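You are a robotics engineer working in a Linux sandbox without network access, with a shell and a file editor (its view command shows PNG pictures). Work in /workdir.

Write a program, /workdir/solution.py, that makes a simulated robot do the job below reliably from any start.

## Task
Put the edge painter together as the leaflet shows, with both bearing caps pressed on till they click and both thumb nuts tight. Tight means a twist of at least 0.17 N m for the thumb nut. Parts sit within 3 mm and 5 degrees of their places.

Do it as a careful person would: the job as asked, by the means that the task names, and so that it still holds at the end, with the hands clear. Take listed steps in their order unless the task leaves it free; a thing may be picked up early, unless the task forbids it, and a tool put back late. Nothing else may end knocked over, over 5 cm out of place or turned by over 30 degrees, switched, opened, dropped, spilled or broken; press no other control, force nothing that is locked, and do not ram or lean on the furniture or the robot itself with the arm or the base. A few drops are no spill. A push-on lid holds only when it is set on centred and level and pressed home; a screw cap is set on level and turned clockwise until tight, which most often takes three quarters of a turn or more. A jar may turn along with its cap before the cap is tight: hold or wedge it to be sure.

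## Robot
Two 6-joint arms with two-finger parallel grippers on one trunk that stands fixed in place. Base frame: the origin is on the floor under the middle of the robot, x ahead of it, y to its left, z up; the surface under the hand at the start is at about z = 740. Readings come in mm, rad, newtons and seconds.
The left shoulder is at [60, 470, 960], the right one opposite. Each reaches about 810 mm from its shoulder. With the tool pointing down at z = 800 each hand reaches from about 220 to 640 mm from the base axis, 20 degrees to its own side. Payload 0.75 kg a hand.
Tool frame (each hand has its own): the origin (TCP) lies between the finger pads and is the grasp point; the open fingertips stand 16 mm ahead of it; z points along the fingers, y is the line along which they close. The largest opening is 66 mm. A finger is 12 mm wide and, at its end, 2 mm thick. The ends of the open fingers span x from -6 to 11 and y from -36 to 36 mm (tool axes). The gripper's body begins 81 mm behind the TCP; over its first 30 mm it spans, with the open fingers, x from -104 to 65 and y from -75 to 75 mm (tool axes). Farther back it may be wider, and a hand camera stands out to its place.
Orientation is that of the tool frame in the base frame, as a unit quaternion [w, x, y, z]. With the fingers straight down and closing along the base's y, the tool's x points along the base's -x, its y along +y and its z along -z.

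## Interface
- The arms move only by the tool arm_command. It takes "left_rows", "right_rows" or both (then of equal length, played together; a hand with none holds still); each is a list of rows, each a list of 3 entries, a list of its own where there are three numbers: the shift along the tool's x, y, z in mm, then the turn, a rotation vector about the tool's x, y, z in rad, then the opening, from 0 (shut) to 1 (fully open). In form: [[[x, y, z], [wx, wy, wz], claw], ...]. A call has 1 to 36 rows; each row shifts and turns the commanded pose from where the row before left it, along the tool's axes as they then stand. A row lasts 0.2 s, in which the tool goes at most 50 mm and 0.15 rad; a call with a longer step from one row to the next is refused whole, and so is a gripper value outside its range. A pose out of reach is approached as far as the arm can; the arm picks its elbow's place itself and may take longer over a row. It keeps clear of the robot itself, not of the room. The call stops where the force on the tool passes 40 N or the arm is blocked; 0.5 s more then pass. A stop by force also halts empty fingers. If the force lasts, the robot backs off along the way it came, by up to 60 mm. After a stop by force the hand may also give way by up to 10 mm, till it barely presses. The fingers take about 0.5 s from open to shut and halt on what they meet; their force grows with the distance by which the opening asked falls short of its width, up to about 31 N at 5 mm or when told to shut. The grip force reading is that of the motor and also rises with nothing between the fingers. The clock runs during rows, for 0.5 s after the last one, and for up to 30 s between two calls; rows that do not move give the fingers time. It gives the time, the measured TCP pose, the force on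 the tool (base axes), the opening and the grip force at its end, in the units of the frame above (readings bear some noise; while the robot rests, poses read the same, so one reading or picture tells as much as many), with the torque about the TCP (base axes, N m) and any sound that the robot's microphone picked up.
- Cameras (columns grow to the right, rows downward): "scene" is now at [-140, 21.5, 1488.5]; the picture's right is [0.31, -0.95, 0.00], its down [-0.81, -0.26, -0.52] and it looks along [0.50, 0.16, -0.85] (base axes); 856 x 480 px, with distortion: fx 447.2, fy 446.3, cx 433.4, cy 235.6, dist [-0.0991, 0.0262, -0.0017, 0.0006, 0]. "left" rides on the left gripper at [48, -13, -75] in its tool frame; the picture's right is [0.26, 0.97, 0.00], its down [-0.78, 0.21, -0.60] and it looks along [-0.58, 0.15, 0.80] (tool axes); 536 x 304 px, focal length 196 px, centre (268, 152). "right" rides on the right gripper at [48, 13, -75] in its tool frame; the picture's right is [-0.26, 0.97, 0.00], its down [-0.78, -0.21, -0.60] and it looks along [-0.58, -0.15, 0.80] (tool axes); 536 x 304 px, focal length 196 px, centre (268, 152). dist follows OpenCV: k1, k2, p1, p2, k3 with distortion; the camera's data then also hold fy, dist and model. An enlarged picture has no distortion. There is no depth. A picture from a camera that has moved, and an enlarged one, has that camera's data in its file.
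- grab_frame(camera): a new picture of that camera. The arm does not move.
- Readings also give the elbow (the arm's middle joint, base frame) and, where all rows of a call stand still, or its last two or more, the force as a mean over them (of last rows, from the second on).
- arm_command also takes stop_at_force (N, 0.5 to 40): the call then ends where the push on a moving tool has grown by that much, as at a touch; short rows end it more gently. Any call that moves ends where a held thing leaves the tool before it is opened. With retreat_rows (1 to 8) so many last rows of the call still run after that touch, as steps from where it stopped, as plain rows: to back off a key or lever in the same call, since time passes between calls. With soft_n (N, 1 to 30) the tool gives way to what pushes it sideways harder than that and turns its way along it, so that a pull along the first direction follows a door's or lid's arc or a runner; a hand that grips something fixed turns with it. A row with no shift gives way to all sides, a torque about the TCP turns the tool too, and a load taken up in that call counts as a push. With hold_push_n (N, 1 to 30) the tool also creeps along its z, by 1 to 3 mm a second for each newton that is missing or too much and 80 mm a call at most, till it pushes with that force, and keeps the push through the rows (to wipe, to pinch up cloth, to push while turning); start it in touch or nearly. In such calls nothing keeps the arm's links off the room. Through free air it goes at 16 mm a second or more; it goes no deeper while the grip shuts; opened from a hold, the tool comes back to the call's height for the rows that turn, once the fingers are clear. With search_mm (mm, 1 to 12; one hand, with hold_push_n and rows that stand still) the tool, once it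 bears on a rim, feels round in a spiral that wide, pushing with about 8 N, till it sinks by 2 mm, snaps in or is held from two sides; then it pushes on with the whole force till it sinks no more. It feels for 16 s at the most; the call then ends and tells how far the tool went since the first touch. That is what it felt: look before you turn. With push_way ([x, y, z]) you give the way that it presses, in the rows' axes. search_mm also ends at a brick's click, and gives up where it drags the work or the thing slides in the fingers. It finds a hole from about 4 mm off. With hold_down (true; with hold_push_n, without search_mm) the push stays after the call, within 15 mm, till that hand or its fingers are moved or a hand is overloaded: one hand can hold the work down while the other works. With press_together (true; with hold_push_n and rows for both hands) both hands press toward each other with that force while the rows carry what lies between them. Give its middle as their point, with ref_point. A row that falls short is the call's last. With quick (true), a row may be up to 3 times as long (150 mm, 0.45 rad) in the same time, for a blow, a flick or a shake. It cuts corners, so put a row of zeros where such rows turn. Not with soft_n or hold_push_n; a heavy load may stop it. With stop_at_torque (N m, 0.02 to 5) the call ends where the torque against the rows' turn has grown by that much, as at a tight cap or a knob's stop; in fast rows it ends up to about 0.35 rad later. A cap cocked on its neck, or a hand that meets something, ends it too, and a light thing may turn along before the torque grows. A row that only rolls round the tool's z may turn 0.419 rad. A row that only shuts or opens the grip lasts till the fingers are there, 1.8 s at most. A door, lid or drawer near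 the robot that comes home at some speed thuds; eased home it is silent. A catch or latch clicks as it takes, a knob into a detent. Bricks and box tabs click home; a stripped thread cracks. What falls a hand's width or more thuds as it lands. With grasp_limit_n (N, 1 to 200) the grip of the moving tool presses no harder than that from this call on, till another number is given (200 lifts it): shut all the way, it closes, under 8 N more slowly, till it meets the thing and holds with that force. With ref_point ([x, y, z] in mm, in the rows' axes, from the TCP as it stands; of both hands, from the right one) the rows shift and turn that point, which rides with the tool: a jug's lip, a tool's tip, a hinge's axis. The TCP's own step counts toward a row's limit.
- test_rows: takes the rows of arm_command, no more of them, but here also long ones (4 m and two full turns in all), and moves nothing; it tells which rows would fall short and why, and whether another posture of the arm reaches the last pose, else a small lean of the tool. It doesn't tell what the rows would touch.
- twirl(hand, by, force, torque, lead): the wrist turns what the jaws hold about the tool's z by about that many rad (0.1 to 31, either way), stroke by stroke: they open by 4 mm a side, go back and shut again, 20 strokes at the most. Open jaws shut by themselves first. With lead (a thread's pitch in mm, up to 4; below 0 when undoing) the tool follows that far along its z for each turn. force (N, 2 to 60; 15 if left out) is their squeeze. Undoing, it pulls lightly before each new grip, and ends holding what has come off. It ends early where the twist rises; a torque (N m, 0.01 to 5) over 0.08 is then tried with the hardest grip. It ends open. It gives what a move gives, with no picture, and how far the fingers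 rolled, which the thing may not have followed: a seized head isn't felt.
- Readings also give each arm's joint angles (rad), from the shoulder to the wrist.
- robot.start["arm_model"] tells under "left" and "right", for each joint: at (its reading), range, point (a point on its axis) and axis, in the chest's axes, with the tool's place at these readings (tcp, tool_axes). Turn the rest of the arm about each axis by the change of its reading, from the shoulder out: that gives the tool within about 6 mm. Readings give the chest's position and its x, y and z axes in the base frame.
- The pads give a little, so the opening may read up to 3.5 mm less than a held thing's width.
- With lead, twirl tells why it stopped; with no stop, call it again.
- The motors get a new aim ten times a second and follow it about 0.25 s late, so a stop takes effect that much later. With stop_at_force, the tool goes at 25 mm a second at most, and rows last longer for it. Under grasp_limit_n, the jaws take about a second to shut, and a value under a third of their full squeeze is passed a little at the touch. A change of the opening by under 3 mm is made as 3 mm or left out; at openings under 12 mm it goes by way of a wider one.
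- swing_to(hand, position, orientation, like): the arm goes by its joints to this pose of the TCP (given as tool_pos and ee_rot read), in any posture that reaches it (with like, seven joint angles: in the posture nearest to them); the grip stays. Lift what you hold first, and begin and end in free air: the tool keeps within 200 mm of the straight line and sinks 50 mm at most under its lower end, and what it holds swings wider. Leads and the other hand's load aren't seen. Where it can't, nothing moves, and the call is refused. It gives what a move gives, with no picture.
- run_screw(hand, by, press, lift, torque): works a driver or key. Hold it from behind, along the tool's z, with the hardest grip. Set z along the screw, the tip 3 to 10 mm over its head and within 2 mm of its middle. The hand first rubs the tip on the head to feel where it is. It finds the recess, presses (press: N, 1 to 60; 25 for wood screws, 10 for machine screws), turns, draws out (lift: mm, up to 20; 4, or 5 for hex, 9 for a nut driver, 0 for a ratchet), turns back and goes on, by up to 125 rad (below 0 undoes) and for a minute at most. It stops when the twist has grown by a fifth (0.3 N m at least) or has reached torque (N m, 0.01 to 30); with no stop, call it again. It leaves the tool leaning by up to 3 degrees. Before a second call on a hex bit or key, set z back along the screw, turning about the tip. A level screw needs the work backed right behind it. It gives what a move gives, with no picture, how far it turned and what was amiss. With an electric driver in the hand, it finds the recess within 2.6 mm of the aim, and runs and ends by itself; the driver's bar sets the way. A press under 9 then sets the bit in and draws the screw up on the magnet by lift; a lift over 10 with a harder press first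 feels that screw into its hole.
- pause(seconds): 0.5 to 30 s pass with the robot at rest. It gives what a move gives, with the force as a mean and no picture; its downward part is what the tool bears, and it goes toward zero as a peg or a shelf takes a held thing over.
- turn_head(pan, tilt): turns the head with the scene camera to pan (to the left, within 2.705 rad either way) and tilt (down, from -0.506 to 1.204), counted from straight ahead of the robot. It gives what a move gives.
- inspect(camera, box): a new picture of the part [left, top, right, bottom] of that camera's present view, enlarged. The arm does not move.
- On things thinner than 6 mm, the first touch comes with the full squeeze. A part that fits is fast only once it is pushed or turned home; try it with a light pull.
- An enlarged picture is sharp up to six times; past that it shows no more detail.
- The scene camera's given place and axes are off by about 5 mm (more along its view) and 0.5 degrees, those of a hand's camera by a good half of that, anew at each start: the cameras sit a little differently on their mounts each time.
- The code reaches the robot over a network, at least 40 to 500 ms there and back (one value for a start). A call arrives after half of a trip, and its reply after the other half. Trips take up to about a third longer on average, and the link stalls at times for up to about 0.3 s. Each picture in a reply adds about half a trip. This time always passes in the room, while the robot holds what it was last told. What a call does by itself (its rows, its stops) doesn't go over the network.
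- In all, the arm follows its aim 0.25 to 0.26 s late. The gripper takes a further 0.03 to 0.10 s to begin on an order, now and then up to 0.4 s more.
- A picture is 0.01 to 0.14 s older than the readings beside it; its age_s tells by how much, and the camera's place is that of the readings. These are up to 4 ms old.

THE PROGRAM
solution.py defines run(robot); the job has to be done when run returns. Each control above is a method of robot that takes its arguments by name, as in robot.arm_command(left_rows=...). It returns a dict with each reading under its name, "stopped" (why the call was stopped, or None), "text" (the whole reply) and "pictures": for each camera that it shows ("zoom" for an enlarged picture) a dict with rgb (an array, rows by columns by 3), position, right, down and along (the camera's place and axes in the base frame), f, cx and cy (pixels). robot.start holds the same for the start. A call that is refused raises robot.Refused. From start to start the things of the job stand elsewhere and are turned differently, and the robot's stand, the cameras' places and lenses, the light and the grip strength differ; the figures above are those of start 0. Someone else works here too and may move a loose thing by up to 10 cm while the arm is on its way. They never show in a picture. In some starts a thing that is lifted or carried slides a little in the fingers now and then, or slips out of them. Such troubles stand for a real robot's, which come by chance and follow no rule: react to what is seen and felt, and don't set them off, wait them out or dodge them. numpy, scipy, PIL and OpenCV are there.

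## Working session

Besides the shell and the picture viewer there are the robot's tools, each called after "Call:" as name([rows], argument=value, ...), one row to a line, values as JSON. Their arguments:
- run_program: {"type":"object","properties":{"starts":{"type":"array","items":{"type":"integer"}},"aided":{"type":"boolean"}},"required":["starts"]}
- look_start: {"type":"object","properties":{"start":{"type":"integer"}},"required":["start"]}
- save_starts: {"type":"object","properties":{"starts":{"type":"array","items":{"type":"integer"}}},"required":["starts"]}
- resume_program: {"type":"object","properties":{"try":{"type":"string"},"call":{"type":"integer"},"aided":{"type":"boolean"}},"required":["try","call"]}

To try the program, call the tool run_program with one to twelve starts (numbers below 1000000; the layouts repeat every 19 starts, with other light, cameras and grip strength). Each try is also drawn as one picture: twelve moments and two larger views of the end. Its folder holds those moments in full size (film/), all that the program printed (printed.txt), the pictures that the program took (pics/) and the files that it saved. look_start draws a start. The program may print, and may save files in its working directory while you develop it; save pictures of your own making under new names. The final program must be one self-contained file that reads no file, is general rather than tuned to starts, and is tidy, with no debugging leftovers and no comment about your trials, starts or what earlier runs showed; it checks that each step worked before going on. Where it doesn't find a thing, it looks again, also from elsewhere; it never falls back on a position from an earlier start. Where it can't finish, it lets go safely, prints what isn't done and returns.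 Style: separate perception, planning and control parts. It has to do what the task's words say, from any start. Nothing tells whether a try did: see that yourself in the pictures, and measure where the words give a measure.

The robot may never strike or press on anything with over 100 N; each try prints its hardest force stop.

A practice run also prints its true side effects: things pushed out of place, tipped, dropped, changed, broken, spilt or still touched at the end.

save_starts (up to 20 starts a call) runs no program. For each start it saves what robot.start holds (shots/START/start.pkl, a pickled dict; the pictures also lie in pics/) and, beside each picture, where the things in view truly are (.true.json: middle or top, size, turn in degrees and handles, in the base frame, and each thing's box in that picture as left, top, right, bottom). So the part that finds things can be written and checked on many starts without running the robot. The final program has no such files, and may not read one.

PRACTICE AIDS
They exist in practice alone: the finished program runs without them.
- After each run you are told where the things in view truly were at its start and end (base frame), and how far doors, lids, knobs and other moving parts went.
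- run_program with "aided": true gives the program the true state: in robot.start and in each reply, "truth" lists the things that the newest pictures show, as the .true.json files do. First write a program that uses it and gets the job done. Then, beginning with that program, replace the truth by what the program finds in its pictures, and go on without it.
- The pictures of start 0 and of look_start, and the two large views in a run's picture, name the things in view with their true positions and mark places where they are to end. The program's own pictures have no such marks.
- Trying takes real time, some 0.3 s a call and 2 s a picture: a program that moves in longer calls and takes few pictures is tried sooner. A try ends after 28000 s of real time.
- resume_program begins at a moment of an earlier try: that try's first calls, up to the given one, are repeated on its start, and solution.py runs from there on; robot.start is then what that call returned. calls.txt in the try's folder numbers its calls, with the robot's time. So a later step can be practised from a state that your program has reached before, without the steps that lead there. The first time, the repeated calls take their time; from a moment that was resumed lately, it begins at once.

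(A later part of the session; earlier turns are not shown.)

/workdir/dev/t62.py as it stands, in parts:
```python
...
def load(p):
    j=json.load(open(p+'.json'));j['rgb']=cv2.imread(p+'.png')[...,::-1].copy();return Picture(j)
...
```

View /workdir/v/a.png

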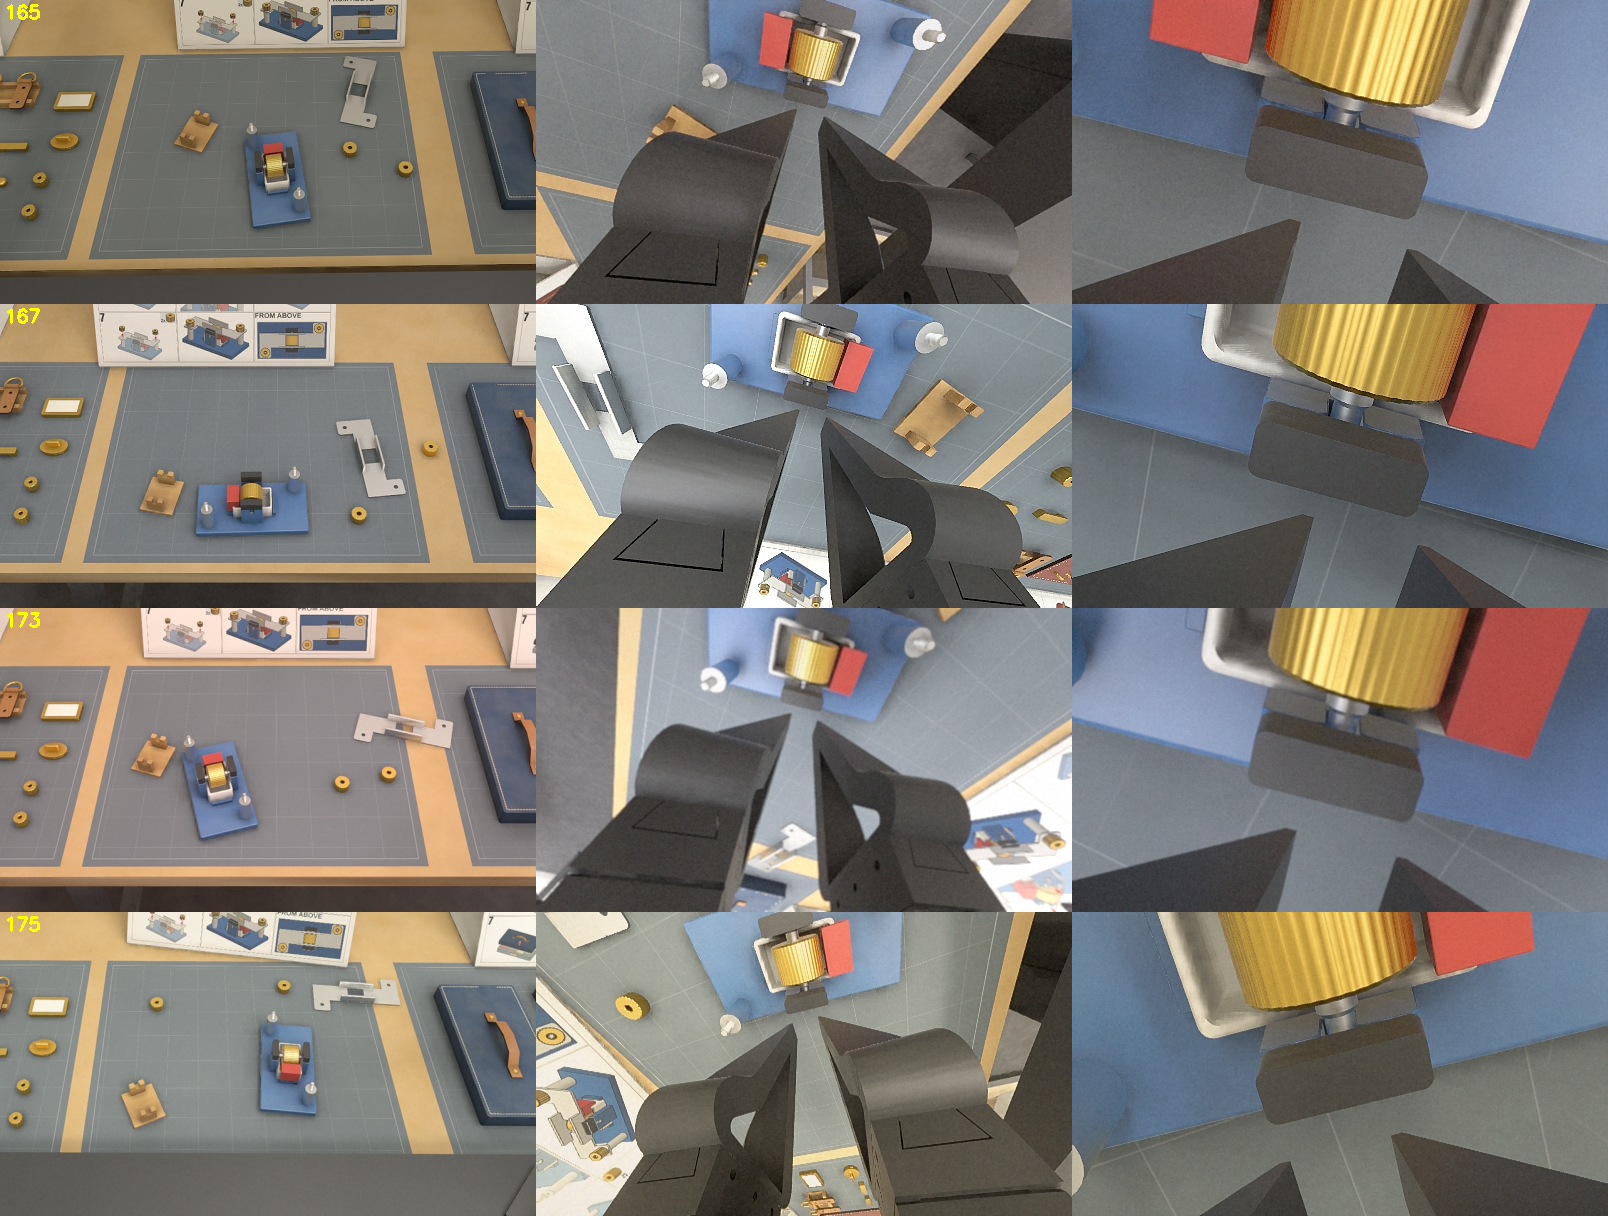

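Call:
run_program(starts=[176,177,178,179,180,200,220,5003,77777,123456,400021,999983])

```text
start 176: the program ran to its end; ended at 1167 s after 889 calls; force stops 0; side effects: none; picture: runs/056_start176/film.png
truly, at the start (base frame, mm): edge painter frame middle [420.0, 11.0, 772.0], turned -170.0 degrees; paint trough middle [315.0, 189.0, 751.0], turned -17.0 degrees; paint roller middle [445.0, 188.0, 764.0], turned -104.0 degrees; paint wiper middle [540.0, 154.0, 751.0], turned 135.0 degrees; guide deck middle [394.0, -147.0, 748.0], turned -152.0 degrees; bearing cap middle [247.0, 142.0, 745.0], turned -113.0 degrees; bearing cap middle [548.0, -71.0, 745.0], turned -169.0 degrees; thumb nut middle [374.0, 95.0, 747.0], turned -84.0 degrees; thumb nut middle [259.0, 58.0, 747.0], turned 8.0 degrees; roller cradle middle [444.0, 187.0, 754.0], turned -104.0 degrees; knurled handle nut middle [320.0, 360.0, 748.0], turned -90.0 degrees; knurled handle nut middle [265.0, 360.0, 748.0], turned -90.0 degrees; oval turn lock middle [395.0, 345.0, 749.0], turned -90.0 degrees; name card frame middle [480.0, 350.0, 744.0], turned -90.0 degrees; rivet cap middle [320.0, 421.0, 745.0], turned -90.0 degrees; rivet cap middle [265.0, 421.0, 745.0], turned -90.0 degrees
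truly, at the end (base frame, mm): edge painter frame middle [335.0, 5.0, 772.0], turned -170.0 degrees; paint trough middle [335.0, 6.0, 763.0], turned 10.0 degrees; paint roller middle [335.0, 5.0, 779.0], turned 10.0 degrees; paint wiper middle [308.0, 2.0, 775.0], turned -170.0 degrees; guide deck middle [335.0, 5.0, 798.0], turned 10.0 degrees; bearing cap middle [339.0, -18.0, 792.0], turned -170.0 degrees; bearing cap middle [331.0, 29.0, 792.0], turned -170.0 degrees; thumb nut middle [391.0, 44.0, 800.0], turned -120.0 degrees; thumb nut middle [279.0, -33.0, 800.0], turned -23.0 degrees; rivet cap middle [320.0, 473.0, 745.0], turned -90.0 degrees; case lid middle [390.0, -400.0, 767.0], turned 0.0 degrees; rivet cap middle [320.0, 421.0, 745.0], turned -90.0 degrees; rivet cap middle [320.0, 525.0, 745.0], turned -90.0 degrees; rivet cap middle [265.0, 473.0, 745.0], turned -90.0 degrees; strap keeper middle [385.0, 505.0, 744.0], turned -90.0 degrees; strap keeper middle [385.0, 425.0, 744.0], turned -90.0 degrees
The edge painter is put together.

start 177: the program ran to its end; ended at 1150 s after 813 calls; force stops 0; side effects: none; picture: runs/056_start177/film.png
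truly, at the start (base frame, mm): edge painter frame middle [433.0, 16.0, 772.0], turned 91.0 degrees; paint trough middle [544.0, 237.0, 751.0], turned -132.0 degrees; paint roller middle [407.0, 181.0, 764.0], turned -98.0 degrees; paint wiper middle [514.0, 166.0, 751.0], turned 123.0 degrees; guide deck middle [360.0, -209.0, 748.0], turned 105.0 degrees; bearing cap middle [261.0, -119.0, 745.0], turned -143.0 degrees; bearing cap middle [546.0, -6.0, 745.0], turned -11.0 degrees; thumb nut middle [478.0, -128.0, 747.0], turned 90.0 degrees; thumb nut middle [226.0, -43.0, 747.0], turned 121.0 degrees; roller cradle middle [407.0, 181.0, 754.0], turned -98.0 degrees; case lid middle [390.0, -400.0, 767.0], turned 0.0 degrees; edge painter leaflet middle [700.0, -82.0, 873.0], turned -97.0 degrees; knurled handle nut middle [265.0, 360.0, 748.0], turned -90.0 degrees; knurled handle nut middle [320.0, 360.0, 748.0], turned -90.0 degrees; oval turn lock middle [395.0, 345.0, 749.0], turned -90.0 degrees
truly, at the end (base frame, mm): edge painter frame middle [328.0, 26.0, 772.0], turned 96.0 degrees; paint trough middle [328.0, 26.0, 763.0], turned -84.0 degrees; paint roller middle [328.0, 26.0, 779.0], turned -84.0 degrees; paint wiper middle [325.0, 52.0, 775.0], turned 96.0 degrees; guide deck middle [327.0, 26.0, 798.0], turned 96.0 degrees; bearing cap middle [304.0, 23.0, 792.0], turned 96.0 degrees; bearing cap middle [351.0, 28.0, 792.0], turned 96.0 degrees; thumb nut middle [362.0, -33.0, 800.0], turned 99.0 degrees; thumb nut middle [294.0, 84.0, 800.0], turned 144.0 degrees; case lid middle [390.0, -400.0, 767.0], turned 0.0 degrees; rivet cap middle [320.0, 473.0, 745.0], turned -90.0 degrees; rivet cap middle [320.0, 525.0, 745.0], turned -90.0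 degrees; rivet cap middle [320.0, 421.0, 745.0], turned -90.0 degrees; rivet cap middle [265.0, 473.0, 745.0], turned -90.0 degrees; strap keeper middle [385.0, 505.0, 744.0], turned -90.0 degrees; strap keeper middle [385.0, 425.0, 744.0], turned -90.0 degrees
The edge painter is put together.

start 178: the program ran to its end; ended at 1107 s after 789 calls; force stops 0; side effects: none; picture: runs/056_start178/film.png
truly, at the start (base frame, mm): edge painter frame middle [379.0, 19.0, 772.0], turned 56.0 degrees; paint trough middle [407.0, 226.0, 751.0], turned 134.0 degrees; paint roller middle [295.0, 156.0, 764.0], turned -85.0 degrees; paint wiper middle [489.0, 166.0, 751.0], turned -18.0 degrees; guide deck middle [440.0, -233.0, 748.0], turned 102.0 degrees; bearing cap middle [527.0, -47.0, 745.0], turned 76.0 degrees; bearing cap middle [490.0, -95.0, 745.0], turned -155.0 degrees; thumb nut middle [355.0, -293.0, 747.0], turned 134.0 degrees; thumb nut middle [289.0, -124.0, 747.0], turned -167.0 degrees; roller cradle middle [295.0, 155.0, 754.0], turned -85.0 degrees; oval turn lock middle [395.0, 345.0, 749.0], turned -90.0 degrees; name card frame middle [480.0, 350.0, 744.0], turned -90.0 degrees; knurled handle nut middle [320.0, 360.0, 748.0], turned -90.0 degrees; knurled handle nut middle [265.0, 360.0, 748.0], turned -90.0 degrees; edge painter leaflet middle [712.0, 22.0, 873.0], turned -87.0 degrees; strap keeper middle [385.0, 425.0, 744.0], turned -90.0 degrees
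truly, at the end (base frame, mm): edge painter frame middle [340.0, 17.0, 772.0], turned 50.0 degrees; paint trough middle [340.0, 18.0, 763.0], turned 50.0 degrees; paint roller middle [340.0, 18.0, 779.0], turned 50.0 degrees; guide deck middle [340.0, 17.0, 798.0], turned 50.0 degrees; bearing cap middle [358.0, 2.0, 792.0], turned 50.0 degrees; bearing cap middle [322.0, 33.0, 793.0], turned 50.0 degrees; thumb nut middle [322.0, -48.0, 800.0], turned 118.0 degrees; thumb nut middle [359.0, 83.0, 800.0], turned -98.0 degrees; rivet cap middle [320.0, 473.0, 745.0], turned -90.0 degrees; case lid middle [390.0, -400.0, 767.0], turned 0.0 degrees; rivet cap middle [320.0, 421.0, 745.0], turned -90.0 degrees; rivet cap middle [320.0, 525.0, 745.0], turned -90.0 degrees; rivet cap middle [265.0, 473.0, 745.0], turned -90.0 degrees; strap keeper middle [385.0, 425.0, 744.0], turned -90.0 degrees; strap keeper middle [385.0, 505.0, 744.0], turned -90.0 degrees; rivet cap middle [265.0, 421.0, 745.0], turned -90.0 degrees
The edge painter is put together.

start 179: the program ran to its end; ended at 1144 s after 865 calls; force stops 0; side effects: none; picture: runs/056_start179/film.png
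truly, at the start (base frame, mm): edge painter frame middle [405.0, 63.0, 772.0], turned -91.0 degrees; paint trough middle [509.0, -13.0, 751.0], turned -63.0 degrees; paint roller middle [288.0, 198.0, 764.0], turned -83.0 degrees; paint wiper middle [294.0, 82.0, 751.0], turned -66.0 degrees; guide deck middle [454.0, -170.0, 748.0], turned -60.0 degrees; bearing cap middle [390.0, 252.0, 745.0], turned -116.0 degrees; bearing cap middle [499.0, 230.0, 745.0], turned -40.0 degrees; thumb nut middle [232.0, 31.0, 747.0], turned 163.0 degrees; thumb nut middle [236.0, -206.0, 747.0], turned 51.0 degrees; oval turn lock middle [395.0, 395.0, 749.0], turned -90.0 degrees; roller cradle middle [288.0, 197.0, 754.0], turned -83.0 degrees; name card frame middle [480.0, 400.0, 744.0], turned -90.0 degrees; knurled handle nut middle [320.0, 410.0, 748.0], turned -90.0 degrees; strap keeper middle [385.0, 475.0, 744.0], turned -90.0 degrees; knurled handle nut middle [265.0, 410.0, 748.0], turned -90.0 degrees; edge painter leaflet middle [684.0, 82.0, 873.0], turned -88.0 degrees
truly, at the end (base frame, mm): edge painter frame middle [388.0, 59.0, 772.0], turned -100.0 degrees; paint trough middle [387.0, 59.0, 763.0], turned -100.0 degrees; paint roller middle [387.0, 59.0, 779.0], turned 80.0 degrees; paint wiper middle [392.0, 85.0, 775.0], turned -100.0 degrees; guide deck middle [387.0, 59.0, 798.0], turned -100.0 degrees; bearing cap middle [410.0, 55.0, 793.0], turned 80.0 degrees; bearing cap middle [364.0, 63.0, 792.0], turned -100.0 degrees; thumb nut middle [371.0, 125.0, 800.0], turned -173.0 degrees; thumb nut middle [404.0, -7.0, 800.0], turned 126.0 degrees; rivet cap middle [320.0, 471.0, 745.0], turned -90.0 degrees; knurled handle nut middle [320.0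, 410.0, 748.0], turned -90.0 degrees; rivet cap middle [320.0, 523.0, 745.0], turned -90.0 degrees; strap keeper middle [385.0, 475.0, 744.0], turned -90.0 degrees; rivet cap middle [265.0, 471.0, 745.0], turned -90.0 degrees; short divider middle [304.0, -590.0, 762.0], turned -90.0 degrees; long divider middle [336.0, -590.0, 762.0], turned -90.0 degrees
Trouble: the trough is not where it was
The edge painter is put together.

start 180: the program ran to its end; ended at 1279 s after 600 calls; force stops 0; side effects: none; picture: runs/056_start180/film.png
truly, at the start (base frame, mm): edge painter frame middle [530.0, 20.0, 772.0], turned -90.0 degrees; paint trough middle [611.0, 77.0, 751.0], turned -88.0 degrees; paint roller middle [560.0, 167.0, 764.0], turned -61.0 degrees; paint wiper middle [630.0, -89.0, 751.0], turned 17.0 degrees; guide deck middle [490.0, -169.0, 748.0], turned 96.0 degrees; bearing cap middle [343.0, -108.0, 745.0], turned 18.0 degrees; bearing cap middle [335.0, -200.0, 745.0], turned 106.0 degrees; thumb nut middle [354.0, -1.0, 747.0], turned 53.0 degrees; thumb nut middle [427.0, 73.0, 747.0], turned -30.0 degrees; roller cradle middle [560.0, 167.0, 754.0], turned -61.0 degrees; case lid middle [490.0, -400.0, 767.0], turned 0.0 degrees; knurled handle nut middle [365.0, 360.0, 748.0], turned -90.0 degrees; knurled handle nut middle [420.0, 360.0, 748.0], turned -90.0 degrees; oval turn lock middle [495.0, 345.0, 749.0], turned -90.0 degrees; rivet cap middle [365.0, 421.0, 745.0], turned -90.0 degrees; rivet cap middle [420.0, 421.0, 745.0], turned -90.0 degrees
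truly, at the end (base frame, mm): edge painter frame middle [427.0, 87.0, 772.0], turned -137.0 degrees; paint trough middle [427.0, 87.0, 763.0], turned 44.0 degrees; paint roller middle [427.0, 88.0, 779.0], turned -136.0 degrees; paint wiper middle [408.0, 69.0, 775.0], turned 45.0 degrees; guide deck middle [490.0, -169.0, 748.0], turned 96.0 degrees; bearing cap middle [335.0, -200.0, 745.0], turned 106.0 degrees; thumb nut middle [354.0, -1.0, 747.0], turned 53.0 degrees; thumb nut middle [400.0, 211.0, 747.0], turned -31.0 degrees; rivet cap middle [365.0, 473.0, 745.0], turned -90.0 degrees; rivet cap middle [365.0, 525.0, 745.0], turned -90.0 degrees; rivet cap middle [365.0, 421.0, 745.0], turned -90.0 degrees; rivet cap middle [420.0, 473.0, 745.0], turned -90.0 degrees; rivet cap middle [420.0, 525.0, 745.0], turned -90.0 degrees; rivet cap middle [420.0, 421.0, 745.0], turned -90.0 degrees; knurled handle nut middle [365.0, 360.0, 748.0], turned -90.0 degrees; short divider middle [340.0, -640.0, 762.0], turned -90.0 degrees
Trouble: the bearing cap slipped out of the fingers
Trouble: the bearing cap is not where it was
Trouble: there is no way to move the bearing cap
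Trouble: there is no way to move the bearing cap
Trouble: the fingers missed the bearing cap
Trouble: the arm can't reach a pose
Trouble: the arm can't reach a pose
Trouble: there is no way to move the bearing cap
Trouble: there is no way to move the bearing cap
Trouble: the bearing cap is not where it was
Trouble: the bearing cap is not where it was
Trouble: the bearing cap is not where it was
Trouble: the bearing cap is not where it was
Trouble: there is no way to move the bearing cap
Trouble: there is no way to move the bearing cap
Trouble: the bearing cap is not where it was
Trouble: the bearing cap is not where it was
Trouble: the bearing cap is not where it was
Trouble: the bearing cap is not where it was
Trouble: the fingers missed the bearing cap
Giving up: too much went wrong with the bearing cap
Not done: bearing cap, bearing cap, deck, thumb nut, thumb nut

start 200: the program ran to its end; ended at 1428 s after 1099 calls; force stops 0; side effects: none; picture: runs/056_start200/film.png
truly, at the start (base frame, mm): edge painter frame middle [515.0, 9.0, 772.0], turned 16.0 degrees; paint trough middle [443.0, 175.0, 751.0], turned -28.0 degrees; paint roller middle [289.0, 130.0, 764.0], turned -98.0 degrees; paint wiper middle [312.0, -109.0, 751.0], turned 130.0 degrees; guide deck middle [477.0, -131.0, 748.0], turned -15.0 degrees; bearing cap middle [331.0, 55.0, 745.0], turned -32.0 degrees; bearing cap middle [282.0, -189.0, 745.0], turned -32.0 degrees; thumb nut middle [504.0, -243.0, 747.0], turned 131.0 degrees; thumb nut middle [373.0, -34.0, 747.0], turned -72.0 degrees; roller cradle middle [289.0, 130.0, 754.0], turned -98.0 degrees; case lid middle [440.0, -400.0, 767.0], turned 0.0 degrees; knurled handle nut middle [315.0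, 360.0, 748.0], turned -90.0 degrees; knurled handle nut middle [370.0, 360.0, 748.0], turned -90.0 degrees
truly, at the end (base frame, mm): edge painter frame middle [442.0, 110.0, 772.0], turned 30.0 degrees; paint trough middle [442.0, 110.0, 763.0], turned 30.0 degrees; paint roller middle [441.0, 110.0, 779.0], turned -150.0 degrees; guide deck middle [441.0, 110.0, 798.0], turned -150.0 degrees; bearing cap middle [430.0, 130.0, 792.0], turned -150.0 degrees; bearing cap middle [453.0, 89.0, 792.0], turned -150.0 degrees; thumb nut middle [401.0, 55.0, 800.0], turned -172.0 degrees; thumb nut middle [482.0, 165.0, 800.0], turned 175.0 degrees; rivet cap middle [315.0, 473.0, 745.0], turned -90.0 degrees; rivet cap middle [370.0, 473.0, 745.0], turned -90.0 degrees; rivet cap middle [315.0, 421.0, 745.0], turned -90.0 degrees; rivet cap middle [315.0, 525.0, 745.0], turned -90.0 degrees; rivet cap middle [370.0, 421.0, 745.0], turned -90.0 degrees; rivet cap middle [370.0, 525.0, 745.0], turned -90.0 degrees; case lid middle [440.0, -400.0, 767.0], turned 0.0 degrees; knurled handle nut middle [315.0, 360.0, 748.0], turned -90.0 degrees
Trouble: the wiper is not where it was
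Trouble: the thumb nut slipped out of the fingers
Trouble: the thumb nut does not sit in its place
The edge painter is put together.

start 220: the program ran to its end; ended at 1451 s after 908 calls; force stops 0; side effects: none; picture: runs/056_start220/film.png
truly, at the start (base frame, mm): edge painter frame middle [550.0, 158.0, 772.0], turned -81.0 degrees; paint trough middle [573.0, 302.0, 751.0], turned 65.0 degrees; paint roller middle [432.0, 162.0, 764.0], turned -96.0 degrees; paint wiper middle [559.0, 25.0, 751.0], turned 176.0 degrees; guide deck middle [401.0, -48.0, 748.0], turned 4.0 degrees; bearing cap middle [415.0, 84.0, 745.0], turned -115.0 degrees; bearing cap middle [334.0, 251.0, 745.0], turned -141.0 degrees; thumb nut middle [493.0, -177.0, 747.0], turned -160.0 degrees; thumb nut middle [333.0, -130.0, 747.0], turned 44.0 degrees; knurled handle nut middle [370.0, 410.0, 748.0], turned -90.0 degrees; oval turn lock middle [445.0, 395.0, 749.0], turned -90.0 degrees; knurled handle nut middle [315.0, 410.0, 748.0], turned -90.0 degrees; roller cradle middle [432.0, 162.0, 754.0], turned -96.0 degrees; rivet cap middle [370.0, 471.0, 745.0], turned -90.0 degrees; rivet cap middle [315.0, 471.0, 745.0], turned -90.0 degrees; strap keeper middle [435.0, 475.0, 744.0], turned -90.0 degrees
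truly, at the end (base frame, mm): edge painter frame middle [512.0, 233.0, 772.0], turned -24.0 degrees; paint trough middle [512.0, 233.0, 763.0], turned 156.0 degrees; paint roller middle [512.0, 233.0, 779.0], turned -24.0 degrees; guide deck middle [512.0, 233.0, 798.0], turned -24.0 degrees; bearing cap middle [502.0, 212.0, 792.0], turned 156.0 degrees; bearing cap middle [522.0, 255.0, 792.0], turned 156.0 degrees; thumb nut middle [580.0, 233.0, 800.0], turned -74.0 degrees; thumb nut middle [444.0, 234.0, 800.0], turned 139.0 degrees; rivet cap middle [315.0, 471.0, 745.0], turned -90.0 degrees; rivet cap middle [370.0, 471.0, 745.0], turned -90.0 degrees; knurled handle nut middle [315.0, 410.0, 748.0], turned -90.0 degrees; knurled handle nut middle [370.0, 410.0, 748.0], turned -90.0 degrees; rivet cap middle [315.0, 523.0, 745.0], turned -90.0 degrees; rivet cap middle [370.0, 523.0, 745.0], turned -90.0 degrees; short divider middle [322.0, -590.0, 762.0], turned -90.0 degrees; short divider middle [354.0, -590.0, 762.0], turned -90.0 degrees
Trouble: the bearing cap is not where it was
The edge painter is put together.

start 5003: the program ran to its end; ended at 1358 s after 1007 calls; force stops 0; side effects: none; picture: runs/056_start5003/film.png
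truly, at the start (base frame, mm): edge painter frame middle [433.0, 16.0, 772.0], turned 91.0 degrees; paint trough middle [544.0, 237.0, 751.0], turned -132.0 degrees; paint roller middle [407.0, 181.0, 764.0], turned -98.0 degrees; paint wiper middle [514.0, 166.0, 751.0], turned 123.0 degrees; guide deck middle [360.0, -209.0, 748.0], turned 105.0 degrees; bearing cap middle [261.0, -119.0, 745.0], turned -143.0 degrees; bearing cap middle [546.0, -6.0, 745.0], turned -11.0 degrees; thumb nut middle [478.0, -128.0, 747.0], turned 90.0 degrees; thumb nut middle [226.0, -43.0, 747.0], turned 121.0 degrees; roller cradle middle [407.0, 181.0, 754.0], turned -98.0 degrees; case lid middle [390.0, -400.0, 767.0], turned 0.0 degrees; oval turn lock middle [395.0, 345.0, 749.0], turned -90.0 degrees; knurled handle nut middle [320.0, 360.0, 748.0], turned -90.0 degrees; knurled handle nut middle [265.0, 360.0, 748.0], turned -90.0 degrees; name card frame middle [480.0, 350.0, 744.0], turned -90.0 degrees; rivet cap middle [320.0, 421.0, 745.0], turned -90.0 degrees
truly, at the end (base frame, mm): edge painter frame middle [336.0, 30.0, 772.0], turned 94.0 degrees; paint trough middle [336.0, 30.0, 763.0], turned -86.0 degrees; paint roller middle [335.0, 30.0, 779.0], turned -85.0 degrees; paint wiper middle [333.0, 56.0, 775.0], turned -86.0 degrees; guide deck middle [336.0, 30.0, 798.0], turned 94.0 degrees; bearing cap middle [359.0, 31.0, 792.0], turned 94.0 degrees; bearing cap middle [312.0, 28.0, 792.0], turned -86.0 degrees; thumb nut middle [368.0, -30.0, 800.0], turned 41.0 degrees; thumb nut middle [303.0, 89.0, 800.0], turned -167.0 degrees; case lid middle [390.0, -400.0, 767.0], turned 0.0 degrees; rivet cap middle [320.0, 473.0, 745.0], turned -90.0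 degrees; rivet cap middle [320.0, 525.0, 745.0], turned -90.0 degrees; rivet cap middle [320.0, 421.0, 745.0], turned -90.0 degrees; rivet cap middle [265.0, 473.0, 745.0], turned -90.0 degrees; strap keeper middle [385.0, 505.0, 744.0], turned -90.0 degrees; strap keeper middle [385.0, 425.0, 744.0], turned -90.0 degrees
Trouble: the wiper is not where it was
Trouble: the bearing cap slipped out of the fingers
Trouble: the deck slipped out of the fingers
Trouble: the thumb nut slipped out of the fingers
Trouble: the thumb nut is not where it was
Trouble: the thumb nut does not sit in its place
The edge painter is put together.

start 77777: the program ran to its end; ended at 1671 s after 781 calls; force stops 0; side effects: none; picture: runs/056_start77777/film.png
truly, at the start (base frame, mm): edge painter frame middle [515.0, 9.0, 772.0], turned 16.0 degrees; paint trough middle [443.0, 175.0, 751.0], turned -28.0 degrees; paint roller middle [289.0, 130.0, 764.0], turned -98.0 degrees; paint wiper middle [312.0, -109.0, 751.0], turned 130.0 degrees; guide deck middle [477.0, -131.0, 748.0], turned -15.0 degrees; bearing cap middle [331.0, 55.0, 745.0], turned -32.0 degrees; bearing cap middle [282.0, -189.0, 745.0], turned -32.0 degrees; thumb nut middle [504.0, -243.0, 747.0], turned 131.0 degrees; thumb nut middle [373.0, -34.0, 747.0], turned -72.0 degrees; roller cradle middle [289.0, 130.0, 754.0], turned -98.0 degrees; case lid middle [440.0, -400.0, 767.0], turned 0.0 degrees; knurled handle nut middle [370.0, 360.0, 748.0], turned -90.0 degrees; knurled handle nut middle [315.0, 360.0, 748.0], turned -90.0 degrees; oval turn lock middle [445.0, 345.0, 749.0], turned -90.0 degrees; name card frame middle [530.0, 350.0, 744.0], turned -90.0 degrees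; rivet cap middle [370.0, 421.0, 745.0], turned -90.0 degrees
truly, at the end (base frame, mm): edge painter frame middle [455.0, 104.0, 772.0], turned 26.0 degrees; paint trough middle [455.0, 104.0, 763.0], turned 28.0 degrees; paint roller middle [454.0, 104.0, 779.0], turned 26.0 degrees; paint wiper middle [479.0, 116.0, 775.0], turned -151.0 degrees; guide deck middle [477.0, -131.0, 748.0], turned -15.0 degrees; bearing cap middle [445.0, 125.0, 792.0], turned 26.0 degrees; thumb nut middle [504.0, -243.0, 747.0], turned 131.0 degrees; thumb nut middle [373.0, -34.0, 747.0], turned -72.0 degrees; rivet cap middle [315.0, 473.0, 745.0], turned -90.0 degrees; rivet cap middle [370.0, 473.0, 745.0], turned -90.0 degrees; rivet cap middle [315.0, 421.0, 745.0], turned -90.0 degrees; rivet cap middle [315.0, 525.0, 745.0], turned -90.0 degrees; rivet cap middle [370.0, 421.0, 745.0], turned -90.0 degrees; rivet cap middle [370.0, 525.0, 745.0], turned -90.0 degrees; case lid middle [440.0, -400.0, 767.0], turned 0.0 degrees; knurled handle nut middle [315.0, 360.0, 748.0], turned -90.0 degrees
Trouble: the bearing cap is not where it was
Trouble: the arm can't reach a pose
Trouble: the arm can't reach a pose
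Trouble: there is no way to move the bearing cap
Trouble: there is no way to move the bearing cap
Trouble: there is no way to move the bearing cap
Trouble: the bearing cap is not where it was
Trouble: the fingers missed the bearing cap
Trouble: there is no way to move the bearing cap
Trouble: there is no way to move the bearing cap
Trouble: the bearing cap is not where it was
Trouble: the bearing cap is not where it was
Trouble: there is no way to move the bearing cap
Trouble: there is no way to move the bearing cap
Trouble: the bearing cap slipped out of the fingers
Trouble: the bearing cap is not where it was
Trouble: the bearing cap is not where it was
Trouble: the bearing cap is not where it was
Trouble: the bearing cap is not where it was
Trouble: the bearing cap is not where it was
Trouble: there is no way to move the bearing cap
Trouble: there is no way to move the bearing cap
Trouble: the fingers missed the bearing cap
Trouble: there is no way to move the bearing cap
Trouble: there is no way to move the bearing cap
Trouble: there is no way to move the bearing cap
Giving up: too much went wrong with the bearing cap
Not done: bearing cap, deck, thumb nut, thumb nut

start 123456: the program ran to its end; ended at 1352 s after 958 calls; force stops 0; side effects: none; picture: runs/056_start123456/film.png
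truly, at the start (base frame, mm): edge painter frame middle [518.0, 57.0, 772.0], turned -174.0 degrees; paint trough middle [354.0, -5.0, 751.0], turned -143.0 degrees; paint roller middle [458.0, 185.0, 764.0], turned -111.0 degrees; paint wiper middle [459.0, 322.0, 751.0], turned -102.0 degrees; guide deck middle [550.0, -88.0, 748.0], turned -15.0 degrees; bearing cap middle [525.0, -213.0, 745.0], turned -82.0 degrees; bearing cap middle [360.0, 149.0, 745.0], turned -124.0 degrees; thumb nut middle [420.0, -64.0, 747.0], turned -161.0 degrees; thumb nut middle [382.0, -148.0, 747.0], turned 126.0 degrees; roller cradle middle [458.0, 184.0, 754.0], turned -111.0 degrees; case lid middle [440.0, -350.0, 767.0], turned 0.0 degrees; knurled handle nut middle [315.0, 410.0, 748.0], turned -90.0 degrees
truly, at the end (base frame, mm): edge painter frame middle [368.0, 47.0, 772.0], turned -171.0 degrees; paint trough middle [368.0, 47.0, 763.0], turned -172.0 degrees; paint roller middle [368.0, 46.0, 779.0], turned -171.0 degrees; paint wiper middle [342.0, 43.0, 775.0], turned -171.0 degrees; guide deck middle [367.0, 47.0, 798.0], turned 9.0 degrees; bearing cap middle [371.0, 23.0, 792.0], turned -171.0 degrees; bearing cap middle [364.0, 70.0, 792.0], turned 9.0 degrees; thumb nut middle [424.0, 84.0, 800.0], turned 148.0 degrees; thumb nut middle [311.0, 9.0, 800.0], turned 164.0 degrees; rivet cap middle [315.0, 471.0, 745.0], turned -90.0 degrees; rivet cap middle [370.0, 471.0, 745.0], turned -90.0 degrees; knurled handle nut middle [315.0, 410.0, 748.0], turned -90.0 degrees; knurled handle nut middle [370.0, 410.0, 748.0], turned -90.0 degrees; rivet cap middle [315.0, 523.0, 745.0], turned -90.0 degrees; short divider middle [322.0, -590.0, 762.0],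 turned -90.0 degrees; short divider middle [354.0, -590.0, 762.0], turned -90.0 degrees
Trouble: the thumb nut slipped out of the fingers
The edge painter is put together.

start 400021: the program ran to its end; ended at 1269 s after 904 calls; force stops 0; side effects: none; picture: runs/056_start400021/film.png
truly, at the start (base frame, mm): edge painter frame middle [480.0, 20.0, 772.0], turned -90.0 degrees; paint trough middle [558.0, 152.0, 751.0], turned -86.0 degrees; paint roller middle [446.0, 174.0, 764.0], turned -87.0 degrees; paint wiper middle [555.0, 52.0, 751.0], turned 161.0 degrees; guide deck middle [481.0, -226.0, 748.0], turned -100.0 degrees; bearing cap middle [332.0, 37.0, 745.0], turned -55.0 degrees; bearing cap middle [347.0, -150.0, 745.0], turned -35.0 degrees; thumb nut middle [376.0, 35.0, 747.0], turned 68.0 degrees; thumb nut middle [369.0, -62.0, 747.0], turned -178.0 degrees; roller cradle middle [446.0, 174.0, 754.0], turned -87.0 degrees; case lid middle [440.0, -400.0, 767.0], turned 0.0 degrees; knurled handle nut middle [315.0, 360.0, 748.0], turned -90.0 degrees; knurled handle nut middle [370.0, 360.0, 748.0], turned -90.0 degrees; oval turn lock middle [445.0, 345.0, 749.0], turned -90.0 degrees; rivet cap middle [315.0, 421.0, 745.0], turned -90.0 degrees; name card frame middle [530.0, 350.0, 744.0], turned -90.0 degrees
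truly, at the end (base frame, mm): edge painter frame middle [335.0, 12.0, 772.0], turned -87.0 degrees; paint trough middle [334.0, 13.0, 763.0], turned -87.0 degrees; paint roller middle [334.0, 13.0, 779.0], turned 93.0 degrees; paint wiper middle [333.0, 40.0, 775.0], turned 92.0 degrees; guide deck middle [334.0, 12.0, 798.0], turned -87.0 degrees; bearing cap middle [311.0, 11.0, 792.0], turned -86.0 degrees; bearing cap middle [358.0, 13.0, 792.0], turned 93.0 degrees; thumb nut middle [304.0, 73.0, 800.0], turned 103.0 degrees; thumb nut middle [365.0, -48.0, 800.0], turned -58.0 degrees; rivet cap middle [315.0, 473.0, 745.0], turned -90.0 degrees; rivet cap middle [370.0, 473.0, 745.0], turned -90.0 degrees; rivet cap middle [315.0, 421.0, 745.0], turned -90.0 degrees; rivet cap middle [315.0, 525.0, 745.0], turned -90.0 degrees; rivet cap middle [370.0, 421.0, 745.0], turned -90.0 degrees; rivet cap middle [370.0, 525.0, 745.0], turned -90.0 degrees; case lid middle [440.0, -400.0, 767.0], turned 0.0 degrees
Trouble: the bearing cap slipped out of the fingers
Trouble: the wiper is not where it was
The edge painter is put together.

start 999983: the program ran to its end; ended at 1428 s after 948 calls; force stops 0; side effects: none; picture: runs/056_start999983/film.png
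truly, at the start (base frame, mm): edge painter frame middle [518.0, 57.0, 772.0], turned -174.0 degrees; paint trough middle [354.0, -5.0, 751.0], turned -143.0 degrees; paint roller middle [458.0, 185.0, 764.0], turned -111.0 degrees; paint wiper middle [459.0, 322.0, 751.0], turned -102.0 degrees; guide deck middle [550.0, -88.0, 748.0], turned -15.0 degrees; bearing cap middle [525.0, -213.0, 745.0], turned -82.0 degrees; bearing cap middle [360.0, 149.0, 745.0], turned -124.0 degrees; thumb nut middle [420.0, -64.0, 747.0], turned -161.0 degrees; thumb nut middle [382.0, -148.0, 747.0], turned 126.0 degrees; roller cradle middle [458.0, 184.0, 754.0], turned -111.0 degrees; knurled handle nut middle [370.0, 410.0, 748.0], turned -90.0 degrees; knurled handle nut middle [315.0, 410.0, 748.0], turned -90.0 degrees; oval turn lock middle [445.0, 395.0, 749.0], turned -90.0 degrees; name card frame middle [530.0, 400.0, 744.0], turned -90.0 degrees; rivet cap middle [370.0, 471.0, 745.0], turned -90.0 degrees; rivet cap middle [315.0, 471.0, 745.0], turned -90.0 degrees
truly, at the end (base frame, mm): edge painter frame middle [371.0, 56.0, 772.0], turned 178.0 degrees; paint trough middle [371.0, 56.0, 763.0], turned 178.0 degrees; paint roller middle [371.0, 55.0, 779.0], turned 179.0 degrees; guide deck middle [370.0, 55.0, 798.0], turned -2.0 degrees; bearing cap middle [371.0, 79.0, 793.0], turned 179.0 degrees; bearing cap middle [370.0, 32.0, 792.0], turned -2.0 degrees; thumb nut middle [434.0, 82.0, 800.0], turned 131.0 degrees; thumb nut middle [308.0, 29.0, 800.0], turned 99.0 degrees; rivet cap middle [315.0, 471.0, 745.0], turned -90.0 degrees; knurled handle nut middle [315.0, 410.0, 748.0], turned -90.0 degrees; rivet cap middle [370.0, 471.0, 745.0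], turned -90.0 degrees; rivet cap middle [315.0, 523.0, 745.0], turned -90.0 degrees; knurled handle nut middle [370.0, 410.0, 748.0], turned -90.0 degrees; rivet cap middle [370.0, 523.0, 745.0], turned -90.0 degrees; short divider middle [322.0, -590.0, 762.0], turned -90.0 degrees; short divider middle [354.0, -590.0, 762.0], turned -90.0 degrees
Trouble: the trough is not where it was
Trouble: the roller slipped out of the fingers
The edge painter is put together.
```

View /workdir/runs/056_start180/film.png

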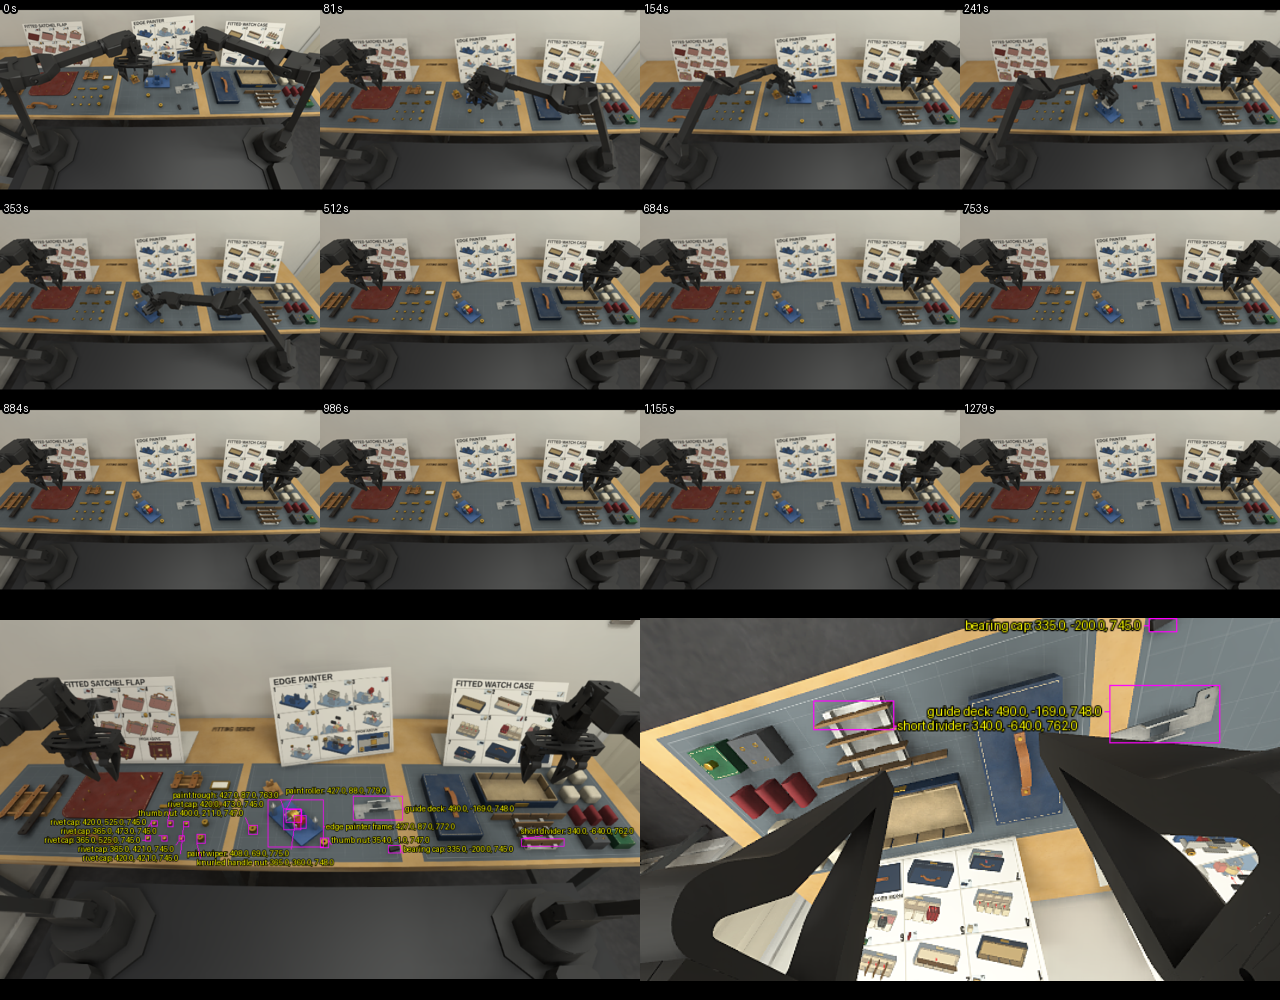

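```bash
cd /workdir; cat > sc.py <<'E'
import cv2,glob,os,sys,numpy as np
d=sorted(glob.glob('runs/'+sys.argv[1]+'*'),key=len)[0]
fs=sorted((f for f in glob.glob(d+'/pics/*.png')),key=lambda f:int(os.path.basename(f).split('_')[0]))
ks=[i for i,f in enumerate(fs) if 'scene' in f and not os.path.basename(f).startswith('000')]
print([os.path.basename(fs[k]).split('_')[0] for k in ks])
sel=[ks[int(a)] for a in sys.argv[2:]]
ims=[]
for k in sel:
    i=(255*(cv2.imread(fs[k+1])/255.)**0.75).astype('u1');cv2.putText(i,os.path.basename(fs[k+1]),(4,18),0,0.6,(0,255,255),2);ims.append(cv2.resize(i,(800,450)))
if len(ims)%2: ims.append(ims[0]*0)
if ims: cv2.imwrite('v/a.png',np.vstack([np.hstack(ims[i:i+2]) for i in range(0,len(ims),2)]))
E
python3 sc.py 056_start77777; python3 sc.py 056_start180 4 5 6 7
```

```text
['004', '129', '168', '212', '253', '333', '344', '346', '360', '362', '373', '455', '465', '529', '531', '533', '548', '564', '581', '583', '647', '662', '687', '702', '717', '742', '758', '760', '797', '799', '801']
['004', '120', '202', '300', '334', '386', '400', '416', '418', '449', '451', '453', '467', '469', '482', '496', '512', '529', '543', '545', '564', '578', '597', '613']
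```

View /workdir/v/a.png

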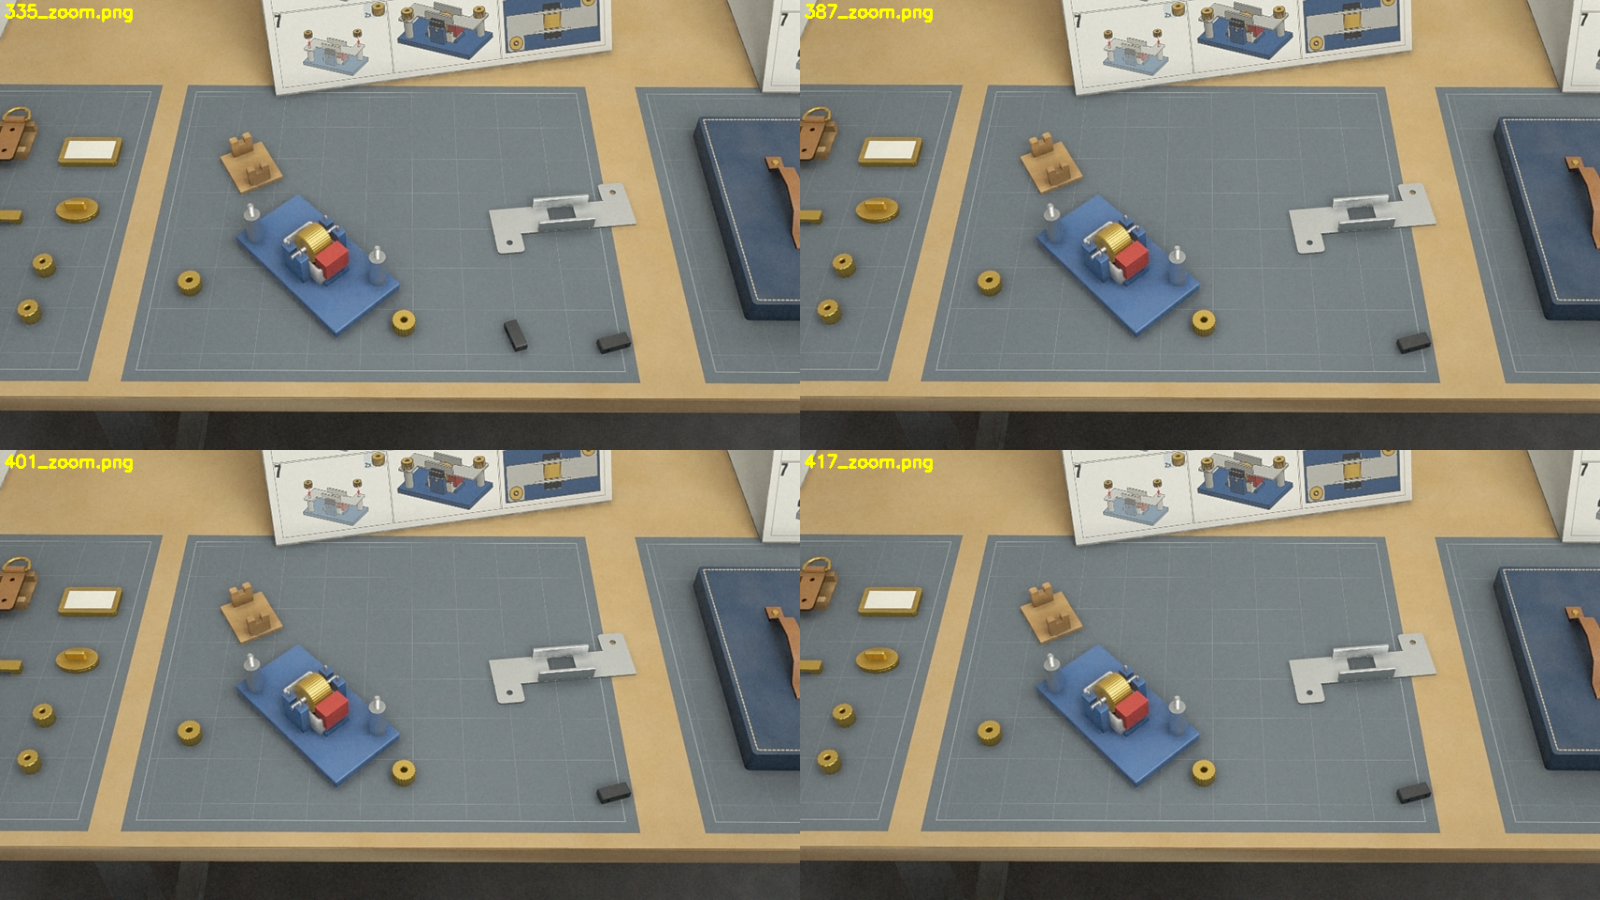

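```bash
cd /workdir; cat > hp.py <<'E'
import cv2,glob,os,sys,json,numpy as np
d=sorted(glob.glob('runs/'+sys.argv[1]+'*'),key=len)[0];lo,hi=int(sys.argv[2]),int(sys.argv[3]);mode=sys.argv[4] if len(sys.argv)>4 else 'all'
fs=sorted((f for f in glob.glob(d+'/pics/*.png')),key=lambda f:int(os.path.basename(f).split('_')[0]))
ims=[]
for f in fs:
    n=int(os.path.basename(f).split('_')[0])
    if lo<=n<=hi and (mode=='all' or (mode=='z')==('zoom' in f)):
        i=cv2.resize((255*(cv2.imread(f)/255.)**0.7).astype('u1'),(536,304),interpolation=cv2.INTER_AREA);cv2.putText(i,os.path.basename(f)[:-4],(4,18),0,0.6,(0,255,255),2);ims.append(i)
        j=json.load(open(f[:-4]+'.json'))
        if 'zoom' not in f: print(os.path.basename(f),np.round(j['position']),np.round(j['along'],2))
ims=ims[:12]
while len(ims)%3: ims.append(ims[0]*0)
cv2.imwrite('v/a.png',np.vstack([np.hstack(ims[i:i+3]) for i in range(0,len(ims),3)]))
E
python3 hp.py 056_start180 336 399 w; sed -n 325,385p runs/056_start180/calls.txt | awk '{printf "%s:%s:%s ", $1,$2,$4}'
```

```text
337_right.png [267.  20. 924.] [ 0.3  -0.56 -0.77]
340_right.png [ 374. -156.  887.] [-0.15  0.02 -0.99]
343_right.png [ 368. -128.  854.] [-0.15  0.03 -0.99]
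348_right.png [ 368. -129.  848.] [-0.15  0.03 -0.99]
353_right.png [ 404. -152.  795.] [-0.57  0.82 -0.  ]
361_right.png [ 425. -173.  793.] [-0.57  0.82 -0.01]
366_left.png [277. -21. 871.] [ 0.63 -0.45 -0.63]
370_left.png [286. -32. 828.] [ 0.64 -0.45 -0.63]
375_left.png [286. -31. 821.] [ 0.64 -0.44 -0.63]
386_scene.png [-126.    0. 1501.] [ 0.66  0.   -0.75]
389_left.png [ 230.  -42. 1020.] [ 0.34  0.19 -0.92]
392_left.png [345. 202. 916.] [-0.34 -0.58 -0.74]
325:435.2:arm_command 326:436.7:arm_command 327:437.5:arm_command 328:438.8:arm_command 329:440.4:arm_command 330:440.6:grab_frame 331:440.8:inspect 332:447.6:arm_command 333:448.5:swing_to 334:453.6:arm_command 335:453.7:grab_frame 336:453.9:inspect 337:456.0:arm_command 338:456.1:grab_frame 339:456.4:inspect 340:457.6:arm_command 341:459.0:arm_command 342:460.3:arm_command 343:460.4:grab_frame 344:460.7:inspect 345:461.9:arm_command 346:463.4:arm_command 347:465.6:arm_command 348:466.5:swing_to 349:467.3:arm_command 350:468.6:arm_command 351:470.0:arm_command 352:474.5:arm_command 353:475.4:swing_to 354:475.5:grab_frame 355:475.8:inspect 356:485.8:arm_command 357:486.0:grab_frame 358:486.2:inspect 359:499.3:arm_command 360:499.4:grab_frame 361:499.7:inspect 362:501.7:arm_command 363:502.8:arm_command 364:504.2:arm_command 365:510.7:arm_command 366:511.6:swing_to 367:511.7:grab_frame 368:512.0:inspect 369:525.4:arm_command 370:525.6:grab_frame 371:525.8:inspect 372:546.4:arm_command 373:546.5:grab_frame 374:546.7:inspect 375:570.0:arm_command 376:571.1:arm_command 377:572.8:arm_command 378:580.6:arm_command 379:582.3:arm_command 380:583.2:swing_to 381:583.3:grab_frame 382:583.6:inspect 383:607.1:grab_frame 384:607.4:inspect 385:619.3:arm_command 
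```

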